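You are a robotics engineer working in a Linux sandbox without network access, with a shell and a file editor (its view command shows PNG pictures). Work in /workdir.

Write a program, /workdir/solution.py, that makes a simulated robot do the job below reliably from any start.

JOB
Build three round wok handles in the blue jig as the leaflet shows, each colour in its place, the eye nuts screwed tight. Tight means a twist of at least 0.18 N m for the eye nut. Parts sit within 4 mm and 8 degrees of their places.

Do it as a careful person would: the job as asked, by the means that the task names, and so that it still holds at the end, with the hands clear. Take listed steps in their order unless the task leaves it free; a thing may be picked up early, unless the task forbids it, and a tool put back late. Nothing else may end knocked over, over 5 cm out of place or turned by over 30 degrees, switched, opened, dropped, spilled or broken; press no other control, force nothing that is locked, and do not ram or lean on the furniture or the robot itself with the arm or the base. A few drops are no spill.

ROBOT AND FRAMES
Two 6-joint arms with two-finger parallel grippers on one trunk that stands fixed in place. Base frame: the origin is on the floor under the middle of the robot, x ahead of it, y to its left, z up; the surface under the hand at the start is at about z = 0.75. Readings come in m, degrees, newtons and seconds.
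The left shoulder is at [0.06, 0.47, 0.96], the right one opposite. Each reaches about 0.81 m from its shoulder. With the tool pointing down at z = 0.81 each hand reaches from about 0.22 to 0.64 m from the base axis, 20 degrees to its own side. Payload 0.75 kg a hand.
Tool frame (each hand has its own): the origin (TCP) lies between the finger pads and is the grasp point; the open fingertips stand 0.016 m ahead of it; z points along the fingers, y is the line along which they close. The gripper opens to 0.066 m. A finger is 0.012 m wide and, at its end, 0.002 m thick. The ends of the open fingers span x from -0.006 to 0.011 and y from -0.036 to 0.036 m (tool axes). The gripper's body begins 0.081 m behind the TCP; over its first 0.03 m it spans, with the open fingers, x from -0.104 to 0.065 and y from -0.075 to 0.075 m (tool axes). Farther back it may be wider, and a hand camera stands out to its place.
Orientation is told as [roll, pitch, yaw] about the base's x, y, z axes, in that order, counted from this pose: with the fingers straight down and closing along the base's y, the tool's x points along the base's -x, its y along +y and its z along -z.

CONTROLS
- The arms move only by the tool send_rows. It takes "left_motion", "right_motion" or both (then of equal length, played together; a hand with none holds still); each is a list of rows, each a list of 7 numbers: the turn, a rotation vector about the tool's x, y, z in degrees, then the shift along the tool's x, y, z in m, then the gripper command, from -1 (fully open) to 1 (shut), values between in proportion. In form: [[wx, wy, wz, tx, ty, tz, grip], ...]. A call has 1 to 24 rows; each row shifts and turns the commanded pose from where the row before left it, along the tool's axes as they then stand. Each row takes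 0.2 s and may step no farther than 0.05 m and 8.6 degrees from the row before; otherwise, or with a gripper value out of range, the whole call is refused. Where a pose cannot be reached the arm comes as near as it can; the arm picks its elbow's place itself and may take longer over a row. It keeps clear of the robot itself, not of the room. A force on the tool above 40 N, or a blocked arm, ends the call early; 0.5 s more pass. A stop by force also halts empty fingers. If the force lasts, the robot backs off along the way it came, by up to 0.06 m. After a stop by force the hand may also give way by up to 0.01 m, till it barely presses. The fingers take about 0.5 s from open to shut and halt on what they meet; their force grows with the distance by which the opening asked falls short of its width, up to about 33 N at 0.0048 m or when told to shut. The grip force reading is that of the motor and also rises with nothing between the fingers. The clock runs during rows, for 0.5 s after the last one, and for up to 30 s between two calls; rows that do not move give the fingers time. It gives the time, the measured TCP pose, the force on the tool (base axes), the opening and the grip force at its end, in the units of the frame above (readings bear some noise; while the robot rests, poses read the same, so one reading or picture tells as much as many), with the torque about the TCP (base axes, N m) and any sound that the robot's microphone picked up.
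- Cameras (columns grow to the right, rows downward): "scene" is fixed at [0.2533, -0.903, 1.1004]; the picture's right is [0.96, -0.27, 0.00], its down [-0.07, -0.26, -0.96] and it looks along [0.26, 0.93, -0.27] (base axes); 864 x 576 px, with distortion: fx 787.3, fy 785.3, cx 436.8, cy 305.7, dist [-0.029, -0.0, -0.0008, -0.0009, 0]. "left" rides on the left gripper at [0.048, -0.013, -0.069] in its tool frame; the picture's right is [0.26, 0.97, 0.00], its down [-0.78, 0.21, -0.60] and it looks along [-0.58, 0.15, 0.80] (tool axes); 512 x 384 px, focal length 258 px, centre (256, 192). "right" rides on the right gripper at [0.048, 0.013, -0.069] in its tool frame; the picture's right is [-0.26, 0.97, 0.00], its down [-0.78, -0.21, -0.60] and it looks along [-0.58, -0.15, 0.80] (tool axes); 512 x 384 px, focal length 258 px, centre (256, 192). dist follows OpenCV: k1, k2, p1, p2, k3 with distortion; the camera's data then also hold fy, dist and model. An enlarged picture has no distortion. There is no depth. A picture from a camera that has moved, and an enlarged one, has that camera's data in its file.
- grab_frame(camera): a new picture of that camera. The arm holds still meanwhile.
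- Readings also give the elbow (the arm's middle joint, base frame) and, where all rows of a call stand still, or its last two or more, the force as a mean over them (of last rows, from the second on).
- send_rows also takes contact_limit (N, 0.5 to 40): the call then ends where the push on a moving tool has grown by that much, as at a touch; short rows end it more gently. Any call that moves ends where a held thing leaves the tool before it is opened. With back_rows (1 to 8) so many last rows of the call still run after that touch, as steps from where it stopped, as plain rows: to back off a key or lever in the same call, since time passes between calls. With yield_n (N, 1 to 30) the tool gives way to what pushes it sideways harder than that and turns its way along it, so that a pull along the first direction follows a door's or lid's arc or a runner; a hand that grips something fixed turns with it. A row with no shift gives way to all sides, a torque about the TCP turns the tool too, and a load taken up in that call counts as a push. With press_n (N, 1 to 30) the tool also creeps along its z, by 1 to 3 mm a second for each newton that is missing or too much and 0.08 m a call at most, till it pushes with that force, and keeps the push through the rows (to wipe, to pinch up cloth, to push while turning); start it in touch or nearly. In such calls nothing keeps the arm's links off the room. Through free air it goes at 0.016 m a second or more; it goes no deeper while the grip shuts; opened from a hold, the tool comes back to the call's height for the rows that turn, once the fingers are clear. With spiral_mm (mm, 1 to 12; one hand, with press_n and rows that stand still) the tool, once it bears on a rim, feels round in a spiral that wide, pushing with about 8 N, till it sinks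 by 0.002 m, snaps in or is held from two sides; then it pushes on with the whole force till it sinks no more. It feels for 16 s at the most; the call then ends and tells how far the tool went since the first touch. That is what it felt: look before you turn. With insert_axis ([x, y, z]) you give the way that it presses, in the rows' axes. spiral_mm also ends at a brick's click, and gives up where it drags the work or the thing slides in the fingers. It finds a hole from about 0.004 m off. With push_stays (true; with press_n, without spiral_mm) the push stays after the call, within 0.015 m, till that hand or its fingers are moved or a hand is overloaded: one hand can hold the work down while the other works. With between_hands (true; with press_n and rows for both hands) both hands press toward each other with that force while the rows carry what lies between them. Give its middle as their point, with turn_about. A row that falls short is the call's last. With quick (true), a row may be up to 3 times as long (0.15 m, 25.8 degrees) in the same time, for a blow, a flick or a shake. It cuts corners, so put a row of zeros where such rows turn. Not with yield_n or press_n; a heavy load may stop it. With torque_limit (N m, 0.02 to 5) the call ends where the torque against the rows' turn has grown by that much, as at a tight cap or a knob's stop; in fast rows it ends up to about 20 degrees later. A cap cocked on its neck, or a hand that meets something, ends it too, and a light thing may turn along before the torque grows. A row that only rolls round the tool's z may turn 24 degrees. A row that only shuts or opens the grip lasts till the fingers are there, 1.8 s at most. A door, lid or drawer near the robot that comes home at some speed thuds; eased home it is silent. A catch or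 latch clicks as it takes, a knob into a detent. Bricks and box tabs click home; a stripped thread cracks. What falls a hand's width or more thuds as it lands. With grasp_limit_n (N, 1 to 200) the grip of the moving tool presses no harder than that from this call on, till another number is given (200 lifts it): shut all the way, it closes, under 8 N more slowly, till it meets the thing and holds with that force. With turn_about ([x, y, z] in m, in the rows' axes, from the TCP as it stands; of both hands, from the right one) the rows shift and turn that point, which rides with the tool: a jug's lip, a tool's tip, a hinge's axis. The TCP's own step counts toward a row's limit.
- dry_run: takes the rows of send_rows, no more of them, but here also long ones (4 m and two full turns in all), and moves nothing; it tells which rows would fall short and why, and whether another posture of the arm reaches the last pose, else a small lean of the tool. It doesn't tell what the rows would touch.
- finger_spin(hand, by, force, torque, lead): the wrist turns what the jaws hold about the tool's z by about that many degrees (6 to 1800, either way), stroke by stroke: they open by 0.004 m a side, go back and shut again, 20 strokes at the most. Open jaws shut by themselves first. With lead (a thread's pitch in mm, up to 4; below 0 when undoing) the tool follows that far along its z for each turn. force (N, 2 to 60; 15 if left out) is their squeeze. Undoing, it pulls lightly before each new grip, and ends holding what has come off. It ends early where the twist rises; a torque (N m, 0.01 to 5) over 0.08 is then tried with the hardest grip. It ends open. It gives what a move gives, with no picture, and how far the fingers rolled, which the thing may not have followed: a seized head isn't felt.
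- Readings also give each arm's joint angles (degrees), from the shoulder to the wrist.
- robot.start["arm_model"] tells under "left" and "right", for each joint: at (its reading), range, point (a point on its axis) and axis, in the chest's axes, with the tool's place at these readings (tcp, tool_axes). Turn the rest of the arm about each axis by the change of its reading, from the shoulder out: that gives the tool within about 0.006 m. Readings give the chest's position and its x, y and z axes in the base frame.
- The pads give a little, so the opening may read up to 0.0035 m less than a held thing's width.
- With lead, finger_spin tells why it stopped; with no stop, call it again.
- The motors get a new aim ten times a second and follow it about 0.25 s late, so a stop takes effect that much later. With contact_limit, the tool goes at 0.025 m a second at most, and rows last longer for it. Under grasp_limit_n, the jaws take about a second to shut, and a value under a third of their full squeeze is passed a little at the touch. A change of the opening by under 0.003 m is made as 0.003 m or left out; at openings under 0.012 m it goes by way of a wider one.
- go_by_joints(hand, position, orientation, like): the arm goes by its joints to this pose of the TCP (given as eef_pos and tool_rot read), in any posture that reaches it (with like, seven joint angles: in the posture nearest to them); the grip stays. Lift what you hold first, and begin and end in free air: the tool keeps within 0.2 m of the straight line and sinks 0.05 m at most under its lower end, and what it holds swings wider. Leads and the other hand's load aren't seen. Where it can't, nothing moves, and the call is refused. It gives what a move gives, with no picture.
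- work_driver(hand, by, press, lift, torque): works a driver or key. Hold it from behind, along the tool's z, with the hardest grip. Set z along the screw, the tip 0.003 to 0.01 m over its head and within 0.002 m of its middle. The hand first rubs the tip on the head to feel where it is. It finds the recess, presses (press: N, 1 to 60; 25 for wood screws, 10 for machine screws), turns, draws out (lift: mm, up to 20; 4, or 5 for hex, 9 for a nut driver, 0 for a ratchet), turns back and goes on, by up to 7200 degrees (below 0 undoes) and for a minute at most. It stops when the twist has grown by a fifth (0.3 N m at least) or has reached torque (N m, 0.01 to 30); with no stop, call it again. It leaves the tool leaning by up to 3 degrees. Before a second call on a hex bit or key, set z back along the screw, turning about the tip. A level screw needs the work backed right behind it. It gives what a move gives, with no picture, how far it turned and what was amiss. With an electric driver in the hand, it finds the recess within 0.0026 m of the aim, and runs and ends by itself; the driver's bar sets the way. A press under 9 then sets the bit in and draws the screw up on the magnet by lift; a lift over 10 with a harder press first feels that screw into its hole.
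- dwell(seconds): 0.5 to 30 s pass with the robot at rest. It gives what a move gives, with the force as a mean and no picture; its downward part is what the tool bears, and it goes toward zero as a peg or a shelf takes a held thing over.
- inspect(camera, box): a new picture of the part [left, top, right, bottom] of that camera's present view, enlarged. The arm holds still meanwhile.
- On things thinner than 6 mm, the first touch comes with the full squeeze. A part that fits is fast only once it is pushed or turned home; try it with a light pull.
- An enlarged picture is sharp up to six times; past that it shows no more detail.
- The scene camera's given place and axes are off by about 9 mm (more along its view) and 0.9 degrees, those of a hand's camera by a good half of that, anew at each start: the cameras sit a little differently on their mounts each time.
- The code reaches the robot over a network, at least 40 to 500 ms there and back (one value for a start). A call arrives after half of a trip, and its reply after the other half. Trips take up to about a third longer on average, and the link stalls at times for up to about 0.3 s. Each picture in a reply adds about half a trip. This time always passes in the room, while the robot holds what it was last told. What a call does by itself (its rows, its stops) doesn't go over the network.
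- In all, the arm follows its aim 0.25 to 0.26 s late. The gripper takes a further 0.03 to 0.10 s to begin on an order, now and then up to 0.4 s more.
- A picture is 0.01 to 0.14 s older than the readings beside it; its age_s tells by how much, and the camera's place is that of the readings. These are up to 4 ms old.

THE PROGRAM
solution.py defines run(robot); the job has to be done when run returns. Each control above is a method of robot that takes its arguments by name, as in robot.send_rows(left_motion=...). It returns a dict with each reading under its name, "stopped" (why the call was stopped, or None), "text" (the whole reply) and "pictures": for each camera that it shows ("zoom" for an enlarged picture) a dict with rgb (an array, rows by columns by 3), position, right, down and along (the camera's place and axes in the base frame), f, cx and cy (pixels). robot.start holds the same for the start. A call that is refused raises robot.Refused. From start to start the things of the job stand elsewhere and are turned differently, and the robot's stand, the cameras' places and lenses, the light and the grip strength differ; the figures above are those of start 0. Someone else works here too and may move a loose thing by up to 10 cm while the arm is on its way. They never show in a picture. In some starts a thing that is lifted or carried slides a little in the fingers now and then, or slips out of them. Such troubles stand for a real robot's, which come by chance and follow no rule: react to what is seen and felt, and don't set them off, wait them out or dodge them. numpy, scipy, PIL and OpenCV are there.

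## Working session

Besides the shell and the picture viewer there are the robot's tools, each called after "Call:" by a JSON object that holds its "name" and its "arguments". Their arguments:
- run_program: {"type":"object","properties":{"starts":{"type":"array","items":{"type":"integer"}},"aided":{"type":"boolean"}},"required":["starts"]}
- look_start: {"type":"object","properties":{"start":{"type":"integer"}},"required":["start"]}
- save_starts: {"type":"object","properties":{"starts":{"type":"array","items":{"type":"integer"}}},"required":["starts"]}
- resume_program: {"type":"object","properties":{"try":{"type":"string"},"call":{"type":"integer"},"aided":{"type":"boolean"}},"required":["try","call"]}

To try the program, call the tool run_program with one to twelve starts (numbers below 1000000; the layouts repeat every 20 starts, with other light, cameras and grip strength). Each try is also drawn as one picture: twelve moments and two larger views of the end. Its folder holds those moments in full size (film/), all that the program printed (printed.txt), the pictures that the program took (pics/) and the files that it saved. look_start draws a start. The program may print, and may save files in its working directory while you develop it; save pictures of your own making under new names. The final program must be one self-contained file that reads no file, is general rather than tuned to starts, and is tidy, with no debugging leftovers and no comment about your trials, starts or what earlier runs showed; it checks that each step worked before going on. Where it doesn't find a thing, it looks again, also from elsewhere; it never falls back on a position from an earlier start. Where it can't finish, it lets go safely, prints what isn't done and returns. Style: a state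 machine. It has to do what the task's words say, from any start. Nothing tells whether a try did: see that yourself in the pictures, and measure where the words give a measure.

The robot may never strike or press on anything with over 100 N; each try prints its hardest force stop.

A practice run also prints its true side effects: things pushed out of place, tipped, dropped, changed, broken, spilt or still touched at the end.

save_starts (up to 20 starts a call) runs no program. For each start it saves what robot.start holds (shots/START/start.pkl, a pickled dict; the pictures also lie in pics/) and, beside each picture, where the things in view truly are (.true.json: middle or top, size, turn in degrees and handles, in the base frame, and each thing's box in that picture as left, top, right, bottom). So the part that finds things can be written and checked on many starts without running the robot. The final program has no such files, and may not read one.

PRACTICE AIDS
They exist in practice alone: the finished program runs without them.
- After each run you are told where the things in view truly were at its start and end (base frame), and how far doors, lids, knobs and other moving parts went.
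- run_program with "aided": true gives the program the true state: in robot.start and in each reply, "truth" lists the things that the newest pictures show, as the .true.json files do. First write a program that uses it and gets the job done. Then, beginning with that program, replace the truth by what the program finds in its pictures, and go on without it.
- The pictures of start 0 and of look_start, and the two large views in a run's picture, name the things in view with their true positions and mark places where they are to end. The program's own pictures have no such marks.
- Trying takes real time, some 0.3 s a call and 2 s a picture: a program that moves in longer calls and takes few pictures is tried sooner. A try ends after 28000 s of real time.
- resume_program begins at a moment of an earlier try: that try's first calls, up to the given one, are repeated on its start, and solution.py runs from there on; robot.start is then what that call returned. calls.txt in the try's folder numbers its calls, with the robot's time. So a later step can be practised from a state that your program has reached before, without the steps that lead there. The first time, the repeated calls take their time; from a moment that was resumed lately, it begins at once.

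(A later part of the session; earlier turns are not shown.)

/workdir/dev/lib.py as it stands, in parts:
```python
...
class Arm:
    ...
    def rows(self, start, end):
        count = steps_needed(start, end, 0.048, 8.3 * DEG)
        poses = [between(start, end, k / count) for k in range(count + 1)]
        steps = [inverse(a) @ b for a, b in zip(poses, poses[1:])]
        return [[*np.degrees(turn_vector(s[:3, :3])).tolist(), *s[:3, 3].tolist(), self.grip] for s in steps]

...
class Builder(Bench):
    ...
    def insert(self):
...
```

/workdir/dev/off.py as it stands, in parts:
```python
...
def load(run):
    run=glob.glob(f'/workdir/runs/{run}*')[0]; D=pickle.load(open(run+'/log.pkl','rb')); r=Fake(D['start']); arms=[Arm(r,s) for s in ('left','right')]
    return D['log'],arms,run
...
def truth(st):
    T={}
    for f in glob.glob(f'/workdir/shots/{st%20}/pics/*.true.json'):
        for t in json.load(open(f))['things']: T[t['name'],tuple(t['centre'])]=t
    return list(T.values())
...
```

Call:
{"name": "run_program", "arguments": {"starts": [100,101,102,103,104,105,106,107,108,109,110,111]}}

```text
start 100: the program ran to its end; ended at 2319 s after 986 calls; force stops 0; side effects: none; picture: runs/034_start100/film.png
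truly, at the start (base frame, m): socket rod middle [0.623, 0.285, 0.834], turned -90.0 degrees; flame guard middle [0.521, 0.33, 0.756], turned -104.0 degrees; beech long grip middle [0.597, -0.258, 0.781], turned -105.0 degrees; red grip band middle [0.467, 0.146, 0.756], turned -98.0 degrees; green grip end middle [0.48, -0.403, 0.765], turned -107.0 degrees; socket rod middle [0.623, 0.225, 0.834], turned -90.0 degrees; flame guard middle [0.399, 0.179, 0.756], turned -61.0 degrees; green long grip middle [0.564, -0.418, 0.781], turned -58.0 degrees; white grip band middle [0.445, 0.338, 0.756], turned -80.0 degrees; black grip end middle [0.437, -0.272, 0.765], turned -103.0 degrees; socket rod middle [0.623, 0.165, 0.834], turned -90.0 degrees; flame guard middle [0.53, 0.192, 0.756], turned -102.0 degrees; black long grip middle [0.657, -0.11, 0.781], turned -70.0 degrees; yellow grip band middle [0.467, 0.201, 0.756], turned -92.0 degrees; beech grip end middle [0.626, -0.196, 0.765], turned -127.0 degrees; eye nut middle [0.369, -0.112, 0.77], turned -124.0 degrees
truly, at the end (base frame, m): socket rod middle [0.498, -0.115, 0.836], turned -94.0 degrees; flame guard middle [0.498, 0.055, 0.797], turned -147.0 degrees; beech long grip middle [0.499, 0.055, 0.834], turned -60.0 degrees; red grip band middle [0.498, 0.055, 0.871], turned -119.0 degrees; green grip end middle [0.498, 0.055, 0.892], turned -145.0 degrees; socket rod middle [0.498, -0.03, 0.836], turned -93.0 degrees; flame guard middle [0.497, -0.115, 0.797], turned -136.0 degrees; green long grip middle [0.498, -0.03, 0.834], turned -22.0 degrees; white grip band middle [0.498, -0.03, 0.871], turned -67.0 degrees; black grip end middle [0.498, -0.03, 0.892], turned -135.0 degrees; socket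 rod middle [0.498, 0.055, 0.836], turned -94.0 degrees; flame guard middle [0.498, -0.03, 0.797], turned -155.0 degrees; black long grip middle [0.498, -0.115, 0.834], turned -95.0 degrees; yellow grip band middle [0.498, -0.115, 0.871], turned -162.0 degrees; beech grip end middle [0.498, -0.115, 0.892], turned -135.0 degrees; eye nut middle [0.498, -0.115, 0.927], turned -169.0 degrees
The steel socket rod is at place 2.
The steel socket rod is at place 3.
The steel socket rod is at place 2.
The steel socket rod is at place 1.
The steel flame guard is at place 3.
The steel flame guard is at place 2.
The steel flame guard is at place 1.
The black long grip is at place 3.
The green long grip is at place 2.
The beech long grip is at place 1.
The yellow grip band is at place 3.
The white grip band is at place 2.
The red grip band is at place 1.
The beech grip end is at place 3.
The black grip end is at place 2.
The green grip end is at place 1.
The chrome eye nut at place 3 is tight.
The chrome eye nut at place 2 is tight.
The chrome eye nut at place 1 is tight.
The three handles are built.

start 101: the program ran to its end; ended at 1773 s after 907 calls; force stops 0; side effects: none; picture: runs/034_start101/film.png
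truly, at the start (base frame, m): socket rod middle [0.623, 0.285, 0.834], turned -90.0 degrees; flame guard middle [0.523, 0.326, 0.756], turned -93.0 degrees; beech long grip middle [0.652, -0.3, 0.781], turned -79.0 degrees; red grip band middle [0.368, 0.03, 0.756], turned -89.0 degrees; green grip end middle [0.603, -0.221, 0.765], turned -62.0 degrees; socket rod middle [0.623, 0.225, 0.834], turned -90.0 degrees; flame guard middle [0.539, 0.223, 0.756], turned -104.0 degrees; green long grip middle [0.506, -0.415, 0.781], turned -99.0 degrees; white grip band middle [0.343, 0.312, 0.756], turned -94.0 degrees; black grip end middle [0.494, -0.314, 0.765], turned -102.0 degrees; socket rod middle [0.623, 0.165, 0.834], turned -90.0 degrees; flame guard middle [0.583, 0.039, 0.756], turned -62.0 degrees; black long grip middle [0.616, -0.148, 0.781], turned -90.0 degrees; yellow grip band middle [0.391, 0.19, 0.756], turned -104.0 degrees; beech grip end middle [0.541, -0.215, 0.765], turned -85.0 degrees; eye nut middle [0.413, -0.214, 0.77], turned -77.0 degrees
truly, at the end (base frame, m): socket rod middle [0.498, -0.115, 0.836], turned -94.0 degrees; flame guard middle [0.498, 0.055, 0.797], turned -136.0 degrees; beech long grip middle [0.498, 0.055, 0.834], turned -43.0 degrees; red grip band middle [0.498, 0.055, 0.871], turned -97.0 degrees; green grip end middle [0.498, 0.055, 0.892], turned -89.0 degrees; socket rod middle [0.498, -0.03, 0.836], turned -94.0 degrees; flame guard middle [0.498, -0.03, 0.797], turned -133.0 degrees; green long grip middle [0.498, -0.03, 0.834], turned -53.0 degrees; white grip band middle [0.498, -0.03, 0.871], turned -74.0 degrees; black grip end middle [0.498, -0.03, 0.892], turned -87.0 degrees; socket rod middle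 [0.498, 0.055, 0.836], turned -94.0 degrees; flame guard middle [0.498, -0.115, 0.797], turned -130.0 degrees; black long grip middle [0.498, -0.115, 0.834], turned -78.0 degrees; yellow grip band middle [0.498, -0.115, 0.871], turned -145.0 degrees; beech grip end middle [0.498, -0.115, 0.892], turned -100.0 degrees; eye nut middle [0.498, -0.03, 0.927], turned -169.0 degrees
The steel socket rod is at place 2.
The steel socket rod is at place 3.
The steel socket rod is at place 2.
The steel socket rod is at place 1.
The steel flame guard is at place 3.
The steel flame guard is at place 2.
The steel flame guard is at place 1.
The black long grip is at place 3.
The green long grip is at place 2.
The beech long grip is at place 1.
The yellow grip band is at place 3.
The white grip band is at place 2.
The red grip band is at place 1.
The beech grip end is at place 3.
The black grip end is at place 2.
The green grip end is at place 1.
The chrome eye nut at place 3 is tight.
The chrome eye nut at place 2 is tight.
The chrome eye nut at place 1 is tight.
The three handles are built.

start 102: the program ran to its end; ended at 1824 s after 925 calls; force stops 0; side effects: none; picture: runs/034_start102/film.png
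truly, at the start (base frame, m): socket rod middle [0.623, 0.285, 0.834], turned -90.0 degrees; flame guard middle [0.554, 0.341, 0.756], turned -87.0 degrees; beech long grip middle [0.597, -0.297, 0.781], turned -122.0 degrees; red grip band middle [0.355, 0.055, 0.756], turned -101.0 degrees; green grip end middle [0.413, -0.387, 0.765], turned -61.0 degrees; socket rod middle [0.623, 0.225, 0.834], turned -90.0 degrees; flame guard middle [0.537, 0.258, 0.756], turned -103.0 degrees; green long grip middle [0.627, -0.4, 0.781], turned -78.0 degrees; white grip band middle [0.466, 0.291, 0.756], turned -77.0 degrees; black grip end middle [0.534, -0.301, 0.765], turned -69.0 degrees; socket rod middle [0.623, 0.165, 0.834], turned -90.0 degrees; flame guard middle [0.605, 0.05, 0.756], turned -117.0 degrees; black long grip middle [0.632, -0.204, 0.781], turned -80.0 degrees; yellow grip band middle [0.443, 0.144, 0.756], turned -107.0 degrees; beech grip end middle [0.427, -0.113, 0.765], turned -81.0 degrees; eye nut middle [0.363, -0.177, 0.77], turned -57.0 degrees
truly, at the end (base frame, m): socket rod middle [0.498, -0.115, 0.836], turned -93.0 degrees; flame guard middle [0.498, 0.055, 0.797], turned -149.0 degrees; beech long grip middle [0.498, 0.055, 0.834], turned -62.0 degrees; red grip band middle [0.498, 0.055, 0.871], turned -107.0 degrees; green grip end middle [0.498, 0.055, 0.892], turned 19.0 degrees; socket rod middle [0.498, -0.03, 0.836], turned -94.0 degrees; flame guard middle [0.498, -0.029, 0.797], turned 177.0 degrees; green long grip middle [0.498, -0.03, 0.834], turned -52.0 degrees; white grip band middle [0.498, -0.03, 0.871], turned -70.0 degrees; black grip end middle [0.498, -0.03, 0.892], turned -40.0 degrees; socket rod middle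 [0.498, 0.055, 0.836], turned -94.0 degrees; flame guard middle [0.498, -0.114, 0.797], turned 152.0 degrees; black long grip middle [0.498, -0.115, 0.834], turned -82.0 degrees; yellow grip band middle [0.498, -0.114, 0.871], turned -170.0 degrees; beech grip end middle [0.498, -0.115, 0.892], turned -107.0 degrees; eye nut middle [0.498, -0.03, 0.927], turned -161.0 degrees
The steel socket rod is at place 2.
The steel socket rod is at place 3.
The steel socket rod is at place 2.
The steel socket rod is at place 1.
The steel flame guard is at place 3.
The steel flame guard is at place 2.
The steel flame guard is at place 1.
The black long grip is at place 3.
The green long grip is at place 2.
The beech long grip is at place 1.
The yellow grip band is at place 3.
The white grip band is at place 2.
The red grip band is at place 1.
The beech grip end is at place 3.
The black grip end is at place 2.
The green grip end is at place 1.
The chrome eye nut at place 3 is tight.
The chrome eye nut at place 2 is tight.
The chrome eye nut at place 1 is tight.
The three handles are built.

start 103: the program ran to its end; ended at 2039 s after 900 calls; force stops 0; side effects: none; picture: runs/034_start103/film.png
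truly, at the start (base frame, m): socket rod middle [0.623, 0.285, 0.834], turned -90.0 degrees; flame guard middle [0.539, 0.294, 0.756], turned -74.0 degrees; beech long grip middle [0.625, -0.273, 0.781], turned -105.0 degrees; red grip band middle [0.337, 0.032, 0.756], turned -119.0 degrees; green grip end middle [0.628, -0.345, 0.765], turned -87.0 degrees; socket rod middle [0.623, 0.225, 0.834], turned -90.0 degrees; flame guard middle [0.534, 0.217, 0.756], turned -93.0 degrees; green long grip middle [0.545, -0.413, 0.781], turned -87.0 degrees; white grip band middle [0.332, 0.273, 0.756], turned -89.0 degrees; black grip end middle [0.557, -0.332, 0.765], turned -85.0 degrees; socket rod middle [0.623, 0.165, 0.834], turned -90.0 degrees; flame guard middle [0.424, 0.089, 0.756], turned -79.0 degrees; black long grip middle [0.593, -0.154, 0.781], turned -112.0 degrees; yellow grip band middle [0.463, 0.192, 0.756], turned -85.0 degrees; beech grip end middle [0.405, -0.252, 0.765], turned -112.0 degrees; eye nut middle [0.326, -0.196, 0.77], turned -68.0 degrees
truly, at the end (base frame, m): socket rod middle [0.498, -0.115, 0.836], turned -94.0 degrees; flame guard middle [0.497, 0.055, 0.797], turned -123.0 degrees; beech long grip middle [0.498, 0.055, 0.834], turned -67.0 degrees; red grip band middle [0.498, 0.055, 0.871], turned -114.0 degrees; green grip end middle [0.498, 0.055, 0.892], turned -31.0 degrees; socket rod middle [0.498, -0.03, 0.836], turned -94.0 degrees; flame guard middle [0.498, -0.03, 0.797], turned -128.0 degrees; green long grip middle [0.498, -0.03, 0.834], turned -56.0 degrees; white grip band middle [0.498, -0.03, 0.871], turned -74.0 degrees; black grip end middle [0.498, -0.03, 0.892], turned -67.0 degrees; socket rod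 middle [0.498, 0.055, 0.836], turned -93.0 degrees; flame guard middle [0.498, -0.115, 0.797], turned -101.0 degrees; black long grip middle [0.498, -0.115, 0.834], turned -121.0 degrees; yellow grip band middle [0.498, -0.115, 0.871], turned -141.0 degrees; beech grip end middle [0.498, -0.115, 0.892], turned -105.0 degrees; eye nut middle [0.498, -0.03, 0.927], turned -162.0 degrees
The steel socket rod is at place 2.
The steel socket rod is at place 3.
The steel socket rod is at place 2.
The steel socket rod is at place 1.
The steel flame guard is at place 3.
The steel flame guard is at place 2.
The steel flame guard is at place 1.
The black long grip is at place 3.
The green long grip is at place 2.
The beech long grip is at place 1.
The yellow grip band is at place 3.
The white grip band is at place 2.
The red grip band is at place 1.
The beech grip end is at place 3.
The black grip end is at place 2.
The green grip end is at place 1.
The chrome eye nut at place 3 is tight.
The chrome eye nut at place 2 is tight.
The chrome eye nut at place 1 is tight.
The three handles are built.

start 104: the program ran to its end; ended at 2220 s after 963 calls; force stops 0; side effects: none; picture: runs/034_start104/film.png
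truly, at the start (base frame, m): socket rod middle [0.623, 0.285, 0.834], turned -90.0 degrees; flame guard middle [0.558, 0.342, 0.756], turned -69.0 degrees; beech long grip middle [0.605, -0.277, 0.781], turned -119.0 degrees; red grip band middle [0.349, 0.079, 0.756], turned -128.0 degrees; green grip end middle [0.543, -0.358, 0.765], turned -106.0 degrees; socket rod middle [0.623, 0.225, 0.834], turned -90.0 degrees; flame guard middle [0.527, 0.216, 0.756], turned -84.0 degrees; green long grip middle [0.721, -0.309, 0.781], turned -107.0 degrees; white grip band middle [0.396, 0.156, 0.756], turned -65.0 degrees; black grip end middle [0.549, -0.291, 0.765], turned -75.0 degrees; socket rod middle [0.623, 0.165, 0.834], turned -90.0 degrees; flame guard middle [0.578, 0.087, 0.756], turned -68.0 degrees; black long grip middle [0.638, -0.17, 0.781], turned -121.0 degrees; yellow grip band middle [0.35, 0.232, 0.756], turned -75.0 degrees; beech grip end middle [0.595, -0.093, 0.765], turned -124.0 degrees; eye nut middle [0.48, -0.238, 0.77], turned -104.0 degrees
truly, at the end (base frame, m): socket rod middle [0.498, -0.115, 0.836], turned -92.0 degrees; flame guard middle [0.498, -0.115, 0.797], turned -160.0 degrees; beech long grip middle [0.498, 0.055, 0.834], turned -73.0 degrees; red grip band middle [0.498, 0.054, 0.871], turned -118.0 degrees; green grip end middle [0.498, 0.054, 0.892], turned -130.0 degrees; socket rod middle [0.498, -0.03, 0.836], turned -93.0 degrees; flame guard middle [0.498, -0.03, 0.797], turned -39.0 degrees; green long grip middle [0.499, -0.03, 0.834], turned -65.0 degrees; white grip band middle [0.499, -0.03, 0.871], turned -29.0 degrees; black grip end middle [0.498, -0.03, 0.892], turned -42.0 degrees; socket rod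 middle [0.498, 0.055, 0.836], turned -93.0 degrees; flame guard middle [0.498, 0.055, 0.797], turned -91.0 degrees; black long grip middle [0.498, -0.115, 0.834], turned -114.0 degrees; yellow grip band middle [0.498, -0.115, 0.871], turned -150.0 degrees; beech grip end middle [0.498, -0.115, 0.892], turned -176.0 degrees; eye nut middle [0.498, -0.115, 0.927], turned 131.0 degrees
The steel socket rod is at place 2.
The steel socket rod is at place 3.
The steel socket rod is at place 2.
The steel socket rod is at place 1.
The steel flame guard is at place 3.
The steel flame guard is at place 2.
The steel flame guard is at place 1.
The black long grip is at place 3.
The green long grip is at place 2.
The beech long grip is at place 1.
The yellow grip band is at place 3.
The white grip band is at place 2.
The red grip band is at place 1.
The beech grip end is at place 3.
The black grip end is at place 2.
The green grip end is at place 1.
The chrome eye nut at place 3 is tight.
The chrome eye nut at place 2 is tight.
The chrome eye nut at place 1 is tight.
The three handles are built.

start 105: the program ran to its end; ended at 2118 s after 899 calls; force stops 0; side effects: none; picture: runs/034_start105/film.png
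truly, at the start (base frame, m): socket rod middle [0.623, 0.285, 0.834], turned -90.0 degrees; flame guard middle [0.406, 0.245, 0.756], turned -115.0 degrees; beech long grip middle [0.587, -0.261, 0.781], turned -121.0 degrees; red grip band middle [0.368, 0.021, 0.756], turned -95.0 degrees; green grip end middle [0.516, -0.371, 0.765], turned -55.0 degrees; socket rod middle [0.623, 0.225, 0.834], turned -90.0 degrees; flame guard middle [0.543, 0.241, 0.756], turned -117.0 degrees; green long grip middle [0.709, -0.321, 0.781], turned -64.0 degrees; white grip band middle [0.45, 0.338, 0.756], turned -72.0 degrees; black grip end middle [0.456, -0.31, 0.765], turned -67.0 degrees; socket rod middle [0.623, 0.165, 0.834], turned -90.0 degrees; flame guard middle [0.401, 0.141, 0.756], turned -89.0 degrees; black long grip middle [0.642, -0.201, 0.781], turned -124.0 degrees; yellow grip band middle [0.544, 0.159, 0.756], turned -125.0 degrees; beech grip end middle [0.489, -0.236, 0.765], turned -98.0 degrees; eye nut middle [0.378, -0.152, 0.77], turned -124.0 degrees
truly, at the end (base frame, m): socket rod middle [0.498, -0.115, 0.836], turned -94.0 degrees; flame guard middle [0.498, 0.054, 0.797], turned -118.0 degrees; beech long grip middle [0.498, 0.054, 0.834], turned -132.0 degrees; red grip band middle [0.498, 0.055, 0.871], turned -89.0 degrees; green grip end middle [0.498, 0.055, 0.892], turned 19.0 degrees; socket rod middle [0.498, -0.03, 0.836], turned -93.0 degrees; flame guard middle [0.498, -0.03, 0.797], turned -139.0 degrees; green long grip middle [0.498, -0.031, 0.834], turned -28.0 degrees; white grip band middle [0.498, -0.03, 0.871], turned -58.0 degrees; black grip end middle [0.498, -0.03, 0.892], turned -87.0 degrees; socket rod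 middle [0.498, 0.055, 0.836], turned -94.0 degrees; flame guard middle [0.498, -0.115, 0.797], turned -154.0 degrees; black long grip middle [0.498, -0.115, 0.834], turned -141.0 degrees; yellow grip band middle [0.498, -0.115, 0.871], turned 150.0 degrees; beech grip end middle [0.498, -0.115, 0.892], turned -119.0 degrees; eye nut middle [0.498, -0.115, 0.927], turned -160.0 degrees
The steel socket rod is at place 2.
The steel socket rod is at place 3.
The steel socket rod is at place 2.
The steel socket rod is at place 1.
The steel flame guard is at place 3.
The steel flame guard is at place 2.
The steel flame guard is at place 1.
The black long grip is at place 3.
The green long grip is at place 2.
The beech long grip is at place 1.
The yellow grip band is at place 3.
The white grip band is at place 2.
The red grip band is at place 1.
The beech grip end is at place 3.
The black grip end is at place 2.
The green grip end is at place 1.
The chrome eye nut at place 3 is tight.
The chrome eye nut at place 2 is tight.
The chrome eye nut at place 1 is tight.
The three handles are built.

start 106: the program ran to its end; ended at 2131 s after 992 calls; force stops 0; side effects: none; picture: runs/034_start106/film.png
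truly, at the start (base frame, m): socket rod middle [0.623, 0.285, 0.834], turned -90.0 degrees; flame guard middle [0.529, 0.305, 0.756], turned -75.0 degrees; beech long grip middle [0.665, -0.222, 0.781], turned -103.0 degrees; red grip band middle [0.586, 0.046, 0.756], turned -58.0 degrees; green grip end middle [0.521, -0.405, 0.765], turned -106.0 degrees; socket rod middle [0.623, 0.225, 0.834], turned -90.0 degrees; flame guard middle [0.418, 0.096, 0.756], turned -96.0 degrees; green long grip middle [0.586, -0.394, 0.781], turned -117.0 degrees; white grip band middle [0.406, 0.255, 0.756], turned -74.0 degrees; black grip end middle [0.474, -0.203, 0.765], turned -66.0 degrees; socket rod middle [0.623, 0.165, 0.834], turned -90.0 degrees; flame guard middle [0.543, 0.19, 0.756], turned -56.0 degrees; black long grip middle [0.616, -0.204, 0.781], turned -93.0 degrees; yellow grip band middle [0.425, 0.18, 0.756], turned -104.0 degrees; beech grip end middle [0.54, -0.255, 0.765], turned -59.0 degrees; eye nut middle [0.379, -0.173, 0.77], turned -129.0 degrees
truly, at the end (base frame, m): socket rod middle [0.498, -0.115, 0.836], turned -94.0 degrees; flame guard middle [0.498, 0.055, 0.797], turned -91.0 degrees; beech long grip middle [0.498, 0.055, 0.834], turned -83.0 degrees; red grip band middle [0.498, 0.055, 0.871], turned -101.0 degrees; green grip end middle [0.498, 0.055, 0.892], turned -26.0 degrees; socket rod middle [0.498, -0.03, 0.836], turned -93.0 degrees; flame guard middle [0.498, -0.115, 0.797], turned -119.0 degrees; green long grip middle [0.498, -0.03, 0.834], turned -93.0 degrees; white grip band middle [0.498, -0.03, 0.871], turned -43.0 degrees; black grip end middle [0.498, -0.03, 0.892], turned -94.0 degrees; socket rod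 middle [0.498, 0.055, 0.836], turned -94.0 degrees; flame guard middle [0.498, -0.03, 0.797], turned -75.0 degrees; black long grip middle [0.498, -0.115, 0.834], turned -83.0 degrees; yellow grip band middle [0.498, -0.115, 0.871], turned -145.0 degrees; beech grip end middle [0.498, -0.115, 0.892], turned -40.0 degrees; eye nut middle [0.498, -0.115, 0.927], turned -164.0 degrees
The steel socket rod is at place 2.
The steel socket rod is at place 3.
The steel socket rod is at place 2.
The steel socket rod is at place 1.
The steel flame guard is at place 3.
The steel flame guard is at place 2.
The steel flame guard is at place 1.
The black long grip is at place 3.
The green long grip is at place 2.
The beech long grip is at place 1.
The yellow grip band is at place 3.
The white grip band is at place 2.
The red grip band is at place 1.
The beech grip end is at place 3.
The black grip end is at place 2.
The green grip end is at place 1.
The chrome eye nut at place 3 is tight.
The chrome eye nut at place 2 is tight.
Trouble: the chrome eye nut is out of both hands' reach
Trouble: the chrome eye nut is out of both hands' reach
The chrome eye nut at place 1 is tight.
The three handles are built.

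start 107: the program ran to its end; ended at 2198 s after 972 calls; force stops 0; side effects: none; picture: runs/034_start107/film.png
truly, at the start (base frame, m): socket rod middle [0.623, 0.285, 0.834], turned -90.0 degrees; flame guard middle [0.544, 0.333, 0.756], turned -101.0 degrees; beech long grip middle [0.589, -0.215, 0.781], turned -95.0 degrees; red grip band middle [0.435, 0.099, 0.756], turned -116.0 degrees; green grip end middle [0.416, -0.293, 0.765], turned -90.0 degrees; socket rod middle [0.623, 0.225, 0.834], turned -90.0 degrees; flame guard middle [0.552, 0.262, 0.756], turned -79.0 degrees; green long grip middle [0.713, -0.359, 0.781], turned -65.0 degrees; white grip band middle [0.399, 0.2, 0.756], turned -80.0 degrees; black grip end middle [0.537, -0.273, 0.765], turned -101.0 degrees; socket rod middle [0.623, 0.165, 0.834], turned -90.0 degrees; flame guard middle [0.562, 0.182, 0.756], turned -88.0 degrees; black long grip middle [0.586, -0.136, 0.781], turned -73.0 degrees; yellow grip band middle [0.578, 0.111, 0.756], turned -55.0 degrees; beech grip end middle [0.537, -0.213, 0.765], turned -102.0 degrees; eye nut middle [0.459, -0.216, 0.77], turned -60.0 degrees
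truly, at the end (base frame, m): socket rod middle [0.498, -0.115, 0.836], turned -94.0 degrees; flame guard middle [0.498, 0.055, 0.797], turned -146.0 degrees; beech long grip middle [0.498, 0.054, 0.834], turned -136.0 degrees; red grip band middle [0.498, 0.055, 0.871], turned -133.0 degrees; green grip end middle [0.498, 0.055, 0.892], turned -133.0 degrees; socket rod middle [0.498, -0.03, 0.836], turned -94.0 degrees; flame guard middle [0.498, -0.03, 0.797], turned -100.0 degrees; green long grip middle [0.499, -0.03, 0.834], turned -26.0 degrees; white grip band middle [0.498, -0.03, 0.871], turned -65.0 degrees; black grip end middle [0.498, -0.03, 0.892], turned -75.0 degrees; socket rod middle [0.498, 0.055, 0.836], turned -93.0 degrees; flame guard middle [0.498, -0.115, 0.797], turned -173.0 degrees; black long grip middle [0.498, -0.115, 0.834], turned -57.0 degrees; yellow grip band middle [0.498, -0.115, 0.871], turned 178.0 degrees; beech grip end middle [0.498, -0.115, 0.892], turned -159.0 degrees; eye nut middle [0.498, 0.055, 0.927], turned -83.0 degrees
The steel socket rod is at place 2.
The steel socket rod is at place 3.
The steel socket rod is at place 2.
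The steel socket rod is at place 1.
Trouble: the steel flame guard is not in the fingers
The steel flame guard is at place 3.
The steel flame guard is at place 2.
The steel flame guard is at place 1.
The black long grip is at place 3.
The green long grip is at place 2.
The beech long grip is at place 1.
The yellow grip band is at place 3.
The white grip band is at place 2.
The red grip band is at place 1.
The beech grip end is at place 3.
The black grip end is at place 2.
The green grip end is at place 1.
The chrome eye nut at place 3 is tight.
The chrome eye nut at place 2 is tight.
The chrome eye nut at place 1 is tight.
The three handles are built.

start 108: the program ran to its end; ended at 2006 s after 911 calls; force stops 0; side effects: none; picture: runs/034_start108/film.png
truly, at the start (base frame, m): socket rod middle [0.623, 0.285, 0.834], turned -90.0 degrees; flame guard middle [0.532, 0.32, 0.756], turned -68.0 degrees; beech long grip middle [0.737, -0.236, 0.781], turned -95.0 degrees; red grip band middle [0.548, 0.159, 0.756], turned -69.0 degrees; green grip end middle [0.459, -0.343, 0.765], turned -100.0 degrees; socket rod middle [0.623, 0.225, 0.834], turned -90.0 degrees; flame guard middle [0.534, 0.232, 0.756], turned -76.0 degrees; green long grip middle [0.628, -0.378, 0.781], turned -59.0 degrees; white grip band middle [0.394, 0.249, 0.756], turned -51.0 degrees; black grip end middle [0.602, -0.316, 0.765], turned -95.0 degrees; socket rod middle [0.623, 0.165, 0.834], turned -90.0 degrees; flame guard middle [0.647, 0.095, 0.756], turned -74.0 degrees; black long grip middle [0.617, -0.204, 0.781], turned -116.0 degrees; yellow grip band middle [0.417, 0.196, 0.756], turned -88.0 degrees; beech grip end middle [0.593, -0.141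, 0.765], turned -61.0 degrees; eye nut middle [0.35, -0.206, 0.77], turned -117.0 degrees
truly, at the end (base frame, m): socket rod middle [0.498, -0.115, 0.836], turned -94.0 degrees; flame guard middle [0.498, 0.055, 0.797], turned -110.0 degrees; beech long grip middle [0.498, 0.055, 0.834], turned -80.0 degrees; red grip band middle [0.498, 0.055, 0.871], turned -80.0 degrees; green grip end middle [0.498, 0.055, 0.892], turned -132.0 degrees; socket rod middle [0.498, -0.03, 0.836], turned -93.0 degrees; flame guard middle [0.498, -0.03, 0.797], turned -70.0 degrees; green long grip middle [0.498, -0.03, 0.834], turned -16.0 degrees; white grip band middle [0.498, -0.03, 0.871], turned -29.0 degrees; black grip end middle [0.498, -0.03, 0.892], turned -75.0 degrees; socket rod middle [0.498, 0.055, 0.836], turned -93.0 degrees; flame guard middle [0.498, -0.115, 0.797], turned 114.0 degrees; black long grip middle [0.498, -0.115, 0.834], turned -123.0 degrees; yellow grip band middle [0.498, -0.115, 0.871], turned -159.0 degrees; beech grip end middle [0.497, -0.115, 0.892], turned -61.0 degrees; eye nut middle [0.498, -0.115, 0.927], turned -174.0 degrees
The steel socket rod is at place 2.
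The steel socket rod is at place 3.
The steel socket rod is at place 2.
The steel socket rod is at place 1.
The steel flame guard is at place 3.
The steel flame guard is at place 2.
The steel flame guard is at place 1.
The black long grip is at place 3.
The green long grip is at place 2.
The beech long grip is at place 1.
The yellow grip band is at place 3.
The white grip band is at place 2.
The red grip band is at place 1.
The beech grip end is at place 3.
The black grip end is at place 2.
The green grip end is at place 1.
The chrome eye nut at place 3 is tight.
The chrome eye nut at place 2 is tight.
The chrome eye nut at place 1 is tight.
The three handles are built.

start 109: the program ran to its end; ended at 2118 s after 944 calls; force stops 0; side effects: none; picture: runs/034_start109/film.png
truly, at the start (base frame, m): socket rod middle [0.623, 0.285, 0.834], turned -90.0 degrees; flame guard middle [0.554, 0.32, 0.756], turned -87.0 degrees; beech long grip middle [0.633, -0.299, 0.781], turned -114.0 degrees; red grip band middle [0.373, 0.049, 0.756], turned -119.0 degrees; green grip end middle [0.539, -0.402, 0.765], turned -102.0 degrees; socket rod middle [0.623, 0.225, 0.834], turned -90.0 degrees; flame guard middle [0.552, 0.232, 0.756], turned -86.0 degrees; green long grip middle [0.666, -0.363, 0.781], turned -104.0 degrees; white grip band middle [0.412, 0.248, 0.756], turned -98.0 degrees; black grip end middle [0.563, -0.321, 0.765], turned -119.0 degrees; socket rod middle [0.623, 0.165, 0.834], turned -90.0 degrees; flame guard middle [0.614, 0.086, 0.756], turned -69.0 degrees; black long grip middle [0.61, -0.113, 0.781], turned -99.0 degrees; yellow grip band middle [0.438, 0.169, 0.756], turned -75.0 degrees; beech grip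 end middle [0.561, -0.194, 0.765], turned -62.0 degrees; eye nut middle [0.448, -0.224, 0.77], turned -98.0 degrees
truly, at the end (base frame, m): socket rod middle [0.498, -0.115, 0.836], turned -94.0 degrees; flame guard middle [0.498, -0.03, 0.797], turned -67.0 degrees; beech long grip middle [0.498, 0.055, 0.834], turned -55.0 degrees; red grip band middle [0.498, 0.055, 0.871], turned -114.0 degrees; green grip end middle [0.498, 0.055, 0.892], turned -18.0 degrees; socket rod middle [0.498, -0.03, 0.836], turned -93.0 degrees; flame guard middle [0.498, -0.115, 0.797], turned -178.0 degrees; green long grip middle [0.499, -0.03, 0.834], turned -91.0 degrees; white grip band middle [0.499, -0.03, 0.871], turned -77.0 degrees; black grip end middle [0.499, -0.03, 0.892], turned -85.0 degrees; socket rod middle [0.498, 0.055, 0.836], turned -93.0 degrees; flame guard middle [0.498, 0.055, 0.797], turned -82.0 degrees; black long grip middle [0.497, -0.115, 0.834], turned -138.0 degrees; yellow grip band middle [0.497, -0.115, 0.871], turned -143.0 degrees; beech grip end middle [0.497, -0.115, 0.892], turned -129.0 degrees; eye nut middle [0.498, -0.03, 0.927], turned -163.0 degrees
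The steel socket rod is at place 2.
The steel socket rod is at place 3.
The steel socket rod is at place 2.
The steel socket rod is at place 1.
The steel flame guard is at place 3.
The steel flame guard is at place 2.
The steel flame guard is at place 1.
The black long grip is at place 3.
The green long grip is at place 2.
The beech long grip is at place 1.
The yellow grip band is at place 3.
The white grip band is at place 2.
The red grip band is at place 1.
The beech grip end is at place 3.
The black grip end is at place 2.
The green grip end is at place 1.
The chrome eye nut at place 3 is tight.
The chrome eye nut at place 2 is tight.
The chrome eye nut at place 1 is tight.
The three handles are built.

start 110: the program ran to its end; ended at 1843 s after 933 calls; force stops 0; side effects: none; picture: runs/034_start110/film.png
truly, at the start (base frame, m): socket rod middle [0.623, 0.285, 0.834], turned -90.0 degrees; flame guard middle [0.405, 0.267, 0.756], turned -60.0 degrees; beech long grip middle [0.606, -0.339, 0.781], turned -81.0 degrees; red grip band middle [0.42, 0.15, 0.756], turned -106.0 degrees; green grip end middle [0.467, -0.367, 0.765], turned -93.0 degrees; socket rod middle [0.623, 0.225, 0.834], turned -90.0 degrees; flame guard middle [0.549, 0.238, 0.756], turned -109.0 degrees; green long grip middle [0.686, -0.278, 0.781], turned -84.0 degrees; white grip band middle [0.471, 0.274, 0.756], turned -89.0 degrees; black grip end middle [0.472, -0.212, 0.765], turned -69.0 degrees; socket rod middle [0.623, 0.165, 0.834], turned -90.0 degrees; flame guard middle [0.604, 0.075, 0.756], turned -97.0 degrees; black long grip middle [0.606, -0.209, 0.781], turned -68.0 degrees; yellow grip band middle [0.494, 0.173, 0.756],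 turned -109.0 degrees; beech grip end middle [0.589, -0.081, 0.765], turned -97.0 degrees; eye nut middle [0.372, -0.145, 0.77], turned -117.0 degrees
truly, at the end (base frame, m): socket rod middle [0.498, -0.115, 0.836], turned -93.0 degrees; flame guard middle [0.498, 0.055, 0.797], turned -59.0 degrees; beech long grip middle [0.498, 0.055, 0.834], turned -23.0 degrees; red grip band middle [0.498, 0.055, 0.871], turned -108.0 degrees; green grip end middle [0.498, 0.055, 0.892], turned -118.0 degrees; socket rod middle [0.498, -0.03, 0.836], turned -94.0 degrees; flame guard middle [0.498, -0.03, 0.797], turned -125.0 degrees; green long grip middle [0.499, -0.03, 0.834], turned -52.0 degrees; white grip band middle [0.499, -0.03, 0.871], turned -75.0 degrees; black grip end middle [0.498, -0.03, 0.892], turned -72.0 degrees; socket rod middle [0.498, 0.055, 0.836], turned -94.0 degrees; flame guard middle [0.497, -0.115, 0.797], turned -140.0 degrees; black long grip middle [0.498, -0.115, 0.834], turned -69.0 degrees; yellow grip band middle [0.498, -0.115, 0.871], turned -177.0 degrees; beech grip end middle [0.498, -0.115, 0.892], turned -124.0 degrees; eye nut middle [0.498, -0.115, 0.927], turned -171.0 degrees
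The steel socket rod is at place 2.
The steel socket rod is at place 3.
The steel socket rod is at place 2.
The steel socket rod is at place 1.
The steel flame guard is at place 3.
The steel flame guard is at place 2.
The steel flame guard is at place 1.
The black long grip is at place 3.
The green long grip is at place 2.
The beech long grip is at place 1.
The yellow grip band is at place 3.
The white grip band is at place 2.
The red grip band is at place 1.
The beech grip end is at place 3.
The black grip end is at place 2.
The green grip end is at place 1.
The chrome eye nut at place 3 is tight.
The chrome eye nut at place 2 is tight.
The chrome eye nut at place 1 is tight.
The three handles are built.

start 111: the program ran to its end; ended at 1958 s after 899 calls; force stops 0; side effects: none; picture: runs/034_start111/film.png
truly, at the start (base frame, m): socket rod middle [0.623, 0.285, 0.834], turned -90.0 degrees; flame guard middle [0.524, 0.281, 0.756], turned -100.0 degrees; beech long grip middle [0.666, -0.244, 0.781], turned -54.0 degrees; red grip band middle [0.446, 0.142, 0.756], turned -105.0 degrees; green grip end middle [0.474, -0.376, 0.765], turned -73.0 degrees; socket rod middle [0.623, 0.225, 0.834], turned -90.0 degrees; flame guard middle [0.527, 0.216, 0.756], turned -94.0 degrees; green long grip middle [0.721, -0.305, 0.781], turned -86.0 degrees; white grip band middle [0.368, 0.317, 0.756], turned -59.0 degrees; black grip end middle [0.457, -0.268, 0.765], turned -59.0 degrees; socket rod middle [0.623, 0.165, 0.834], turned -90.0 degrees; flame guard middle [0.527, 0.146, 0.756], turned -108.0 degrees; black long grip middle [0.579, -0.135, 0.781], turned -88.0 degrees; yellow grip band middle [0.392, 0.173, 0.756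], turned -72.0 degrees; beech grip end middle [0.517, -0.22, 0.765], turned -115.0 degrees; eye nut middle [0.414, -0.097, 0.77], turned -81.0 degrees
truly, at the end (base frame, m): socket rod middle [0.498, -0.115, 0.836], turned -93.0 degrees; flame guard middle [0.498, -0.115, 0.797], turned 173.0 degrees; beech long grip middle [0.498, 0.054, 0.834], turned -25.0 degrees; red grip band middle [0.498, 0.054, 0.871], turned -105.0 degrees; green grip end middle [0.498, 0.054, 0.892], turned -94.0 degrees; socket rod middle [0.498, -0.03, 0.836], turned -93.0 degrees; flame guard middle [0.498, 0.054, 0.797], turned -121.0 degrees; green long grip middle [0.498, -0.03, 0.834], turned -105.0 degrees; white grip band middle [0.498, -0.03, 0.871], turned -26.0 degrees; black grip end middle [0.498, -0.03, 0.892], turned -18.0 degrees; socket rod middle [0.498, 0.055, 0.836], turned -93.0 degrees; flame guard middle [0.498, -0.03, 0.797], turned -113.0 degrees; black long grip middle [0.498, -0.115, 0.834], turned -140.0 degrees; yellow grip band middle [0.498, -0.115, 0.871], turned -113.0 degrees; beech grip end middle [0.498, -0.115, 0.892], turned -116.0 degrees; eye nut middle [0.498, 0.055, 0.927], turned -80.0 degrees
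The steel socket rod is at place 2.
The steel socket rod is at place 3.
The steel socket rod is at place 2.
The steel socket rod is at place 1.
The steel flame guard is at place 3.
The steel flame guard is at place 2.
The steel flame guard is at place 1.
The black long grip is at place 3.
The green long grip is at place 2.
The beech long grip is at place 1.
The yellow grip band is at place 3.
The white grip band is at place 2.
The red grip band is at place 1.
The beech grip end is at place 3.
The black grip end is at place 2.
The green grip end is at place 1.
The chrome eye nut at place 3 is tight.
The chrome eye nut at place 2 is tight.
The chrome eye nut at place 1 is tight.
The three handles are built.
```

```bash
cd /workdir && cp solution.py final_v2.py.txt && ls runs/034_start106 runs/034_start106/film && python3 -c "
from PIL import Image
im=Image.open('runs/034_start106/film.png'); print(im.size)"; ls runs/034_start106/pics | wc -l; ls runs/034_start106/pics | tail -5; tail -5 runs/034_start106/calls.txt | cut -c1-200
```

```text
runs/034_start106:
calls.txt
film
film.png
pics
printed.txt
solution.py

runs/034_start106/film:
00_0s.png
01_54s.png
02_101s.png
03_224s.png
04_320s.png
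05_513s.png
06_708s.png
07_1025s.png
08_1199s.png
09_1478s.png
10_1736s.png
11_2131s.png
(1280, 1000)
490
982_zoom.png
988_zoom.json
988_zoom.png
994_zoom.json
994_zoom.png
988 2117.0 s send_rows
989 2121.5 s send_rows
990 2121.6 s inspect
991 2126.4 s send_rows
992 2130.9 s send_rows
```

View /workdir/runs/034_start106/film.png

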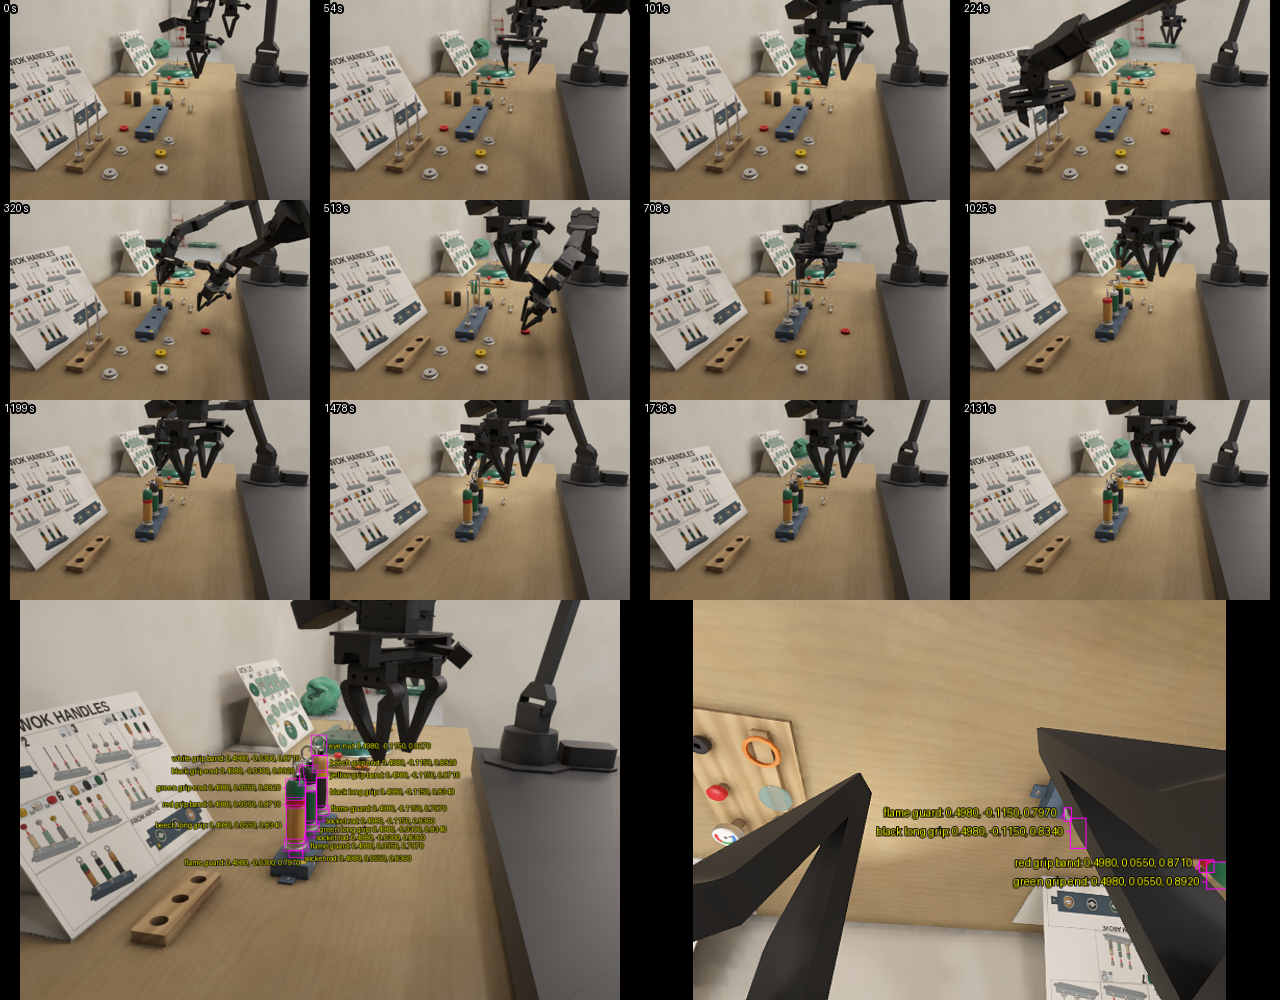

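```bash
cd /workdir && cat > dev/ends.py <<'EOF'
import sys,glob,json,os,re
from PIL import Image,ImageDraw
run=sys.argv[1]; rows=[]
for d in sorted(glob.glob(f'/workdir/runs/{run}_start*')):
    fs=sorted(glob.glob(d+'/pics/*_zoom.json'),key=lambda f:int(os.path.basename(f).split('_')[0])); F=[json.load(open(f)) for f in fs]
    fo=[j.get('f') or j.get('fx') for j in F]; low=min(fo)*1.2; n=0; picks=[]
    for f,x in zip(fs,fo):
        if x<low: n+=1
        else:
            if n>=8 and int(os.path.basename(f).split('_')[0])>400: picks.append(f[:-4]+'png')
            n=0
    rows.append((d.split('start')[1],picks[-3:],sorted(glob.glob(d+'/film/*'))[-1],len(picks)))
W,H=200,200
im=Image.new('RGB',(W*8,H*((len(rows)+1)//2)))
for i,(s,p,e,n) in enumerate(rows):
    x,y=i%2*4*W,i//2*H
    for k,f in enumerate(p):
        a=Image.open(f); w,h=a.size; im.paste(a.crop((w/2-h*.42,h*.08,w/2+h*.42,h*.92)).resize((W,H)),(x+k*W,y))
    a=Image.open(e); w,h=a.size; im.paste(a.crop((w*.27,h*.2,w*.27+h*.65,h*.85)).resize((W,H)),(x+3*W,y))
    ImageDraw.Draw(im).text((x+2,y+2),f'{s} ({n})',fill='red')
im.save('/workdir/v/a.png')
EOF
python3 dev/ends.py 034
```

```text
(no output)
```

View /workdir/v/a.png

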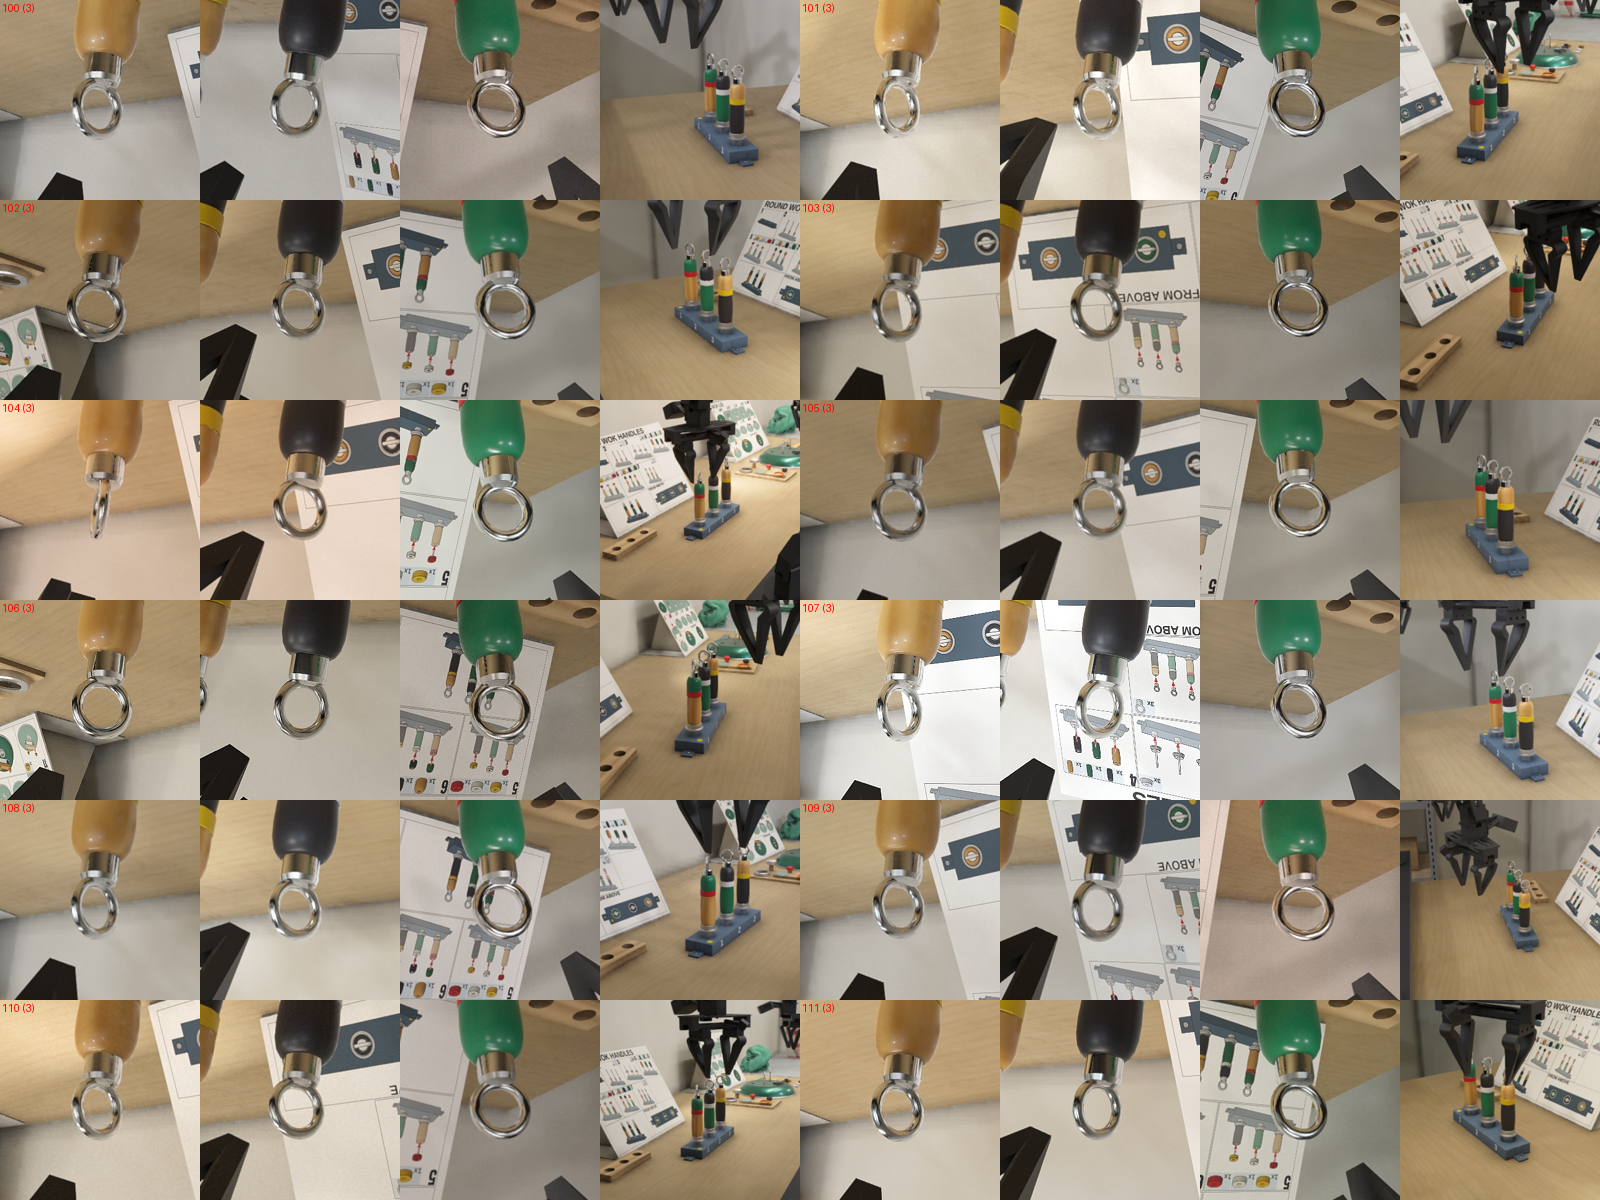

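```bash
cd /workdir && python3 - <<'EOF'
import sys; sys.path.insert(0,'dev')
from off import *
print([(t['centre'],t['yaw']) for t in truth(6) if 'nut' in t['name']])
EOF
ls runs/034_start106/pics | grep -v zoom | grep png | tr '\n' ' ' | tail -c 400; ls dev/stock*.pkl | tr '\n' ' '; cat dev/t19.py
```

```text
[([0.379, -0.173, 0.77], -129.0)]
ng 852_right.png 854_right.png 856_right.png 858_right.png 860_right.png 862_right.png 864_right.png 866_right.png 870_right.png 872_right.png 874_right.png 877_left.png 879_left.png 881_left.png 883_left.png 885_left.png 887_left.png 889_left.png 891_left.png 893_left.png 896_right.png 898_right.png 900_right.png 902_right.png 904_right.png 907_right.png 909_right.png 911_right.png 913_right.png dev/stock0.pkl dev/stock10.pkl dev/stock12.pkl dev/stock13.pkl dev/stock2.pkl dev/stock4.pkl dev/stock5.pkl dev/stock6.pkl dev/stock8.pkl dev/stock9.pkl from off import *
lib.say=lambda *a:None
for st in sys.argv[1:]:
    b=from_truth2(Fake(pickle.load(open(f'/workdir/shots/{st}/start.pkl','rb'))),st); out=[]; t=time.time()
    for k in range(40):
        try:
            if b.plan()==b.clear_hands: break
        except Trouble as e: out.append(str(e)+str([(p.foot,round(p.yaw/DEG)) for p in b.parts if p.place is None and p.kind.name in str(e)])); break
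        m=b.move; tool=m.part.pose@m.grip.pose; out.append('%s:%s>%s l%.0f c%.0f'%(m.arm.side[0],m.part.kind.name.split()[1],m.place,np.arccos(-tool[2,2])/DEG,m.cost))
        m.part.pose,m.part.place=m.target,m.place
    print('start',st,len(out),' | '.join(o for o in out if not o.endswith(('c0','c1','c2','c3'))),'%.0fs'%(time.time()-t),flush=True)
```

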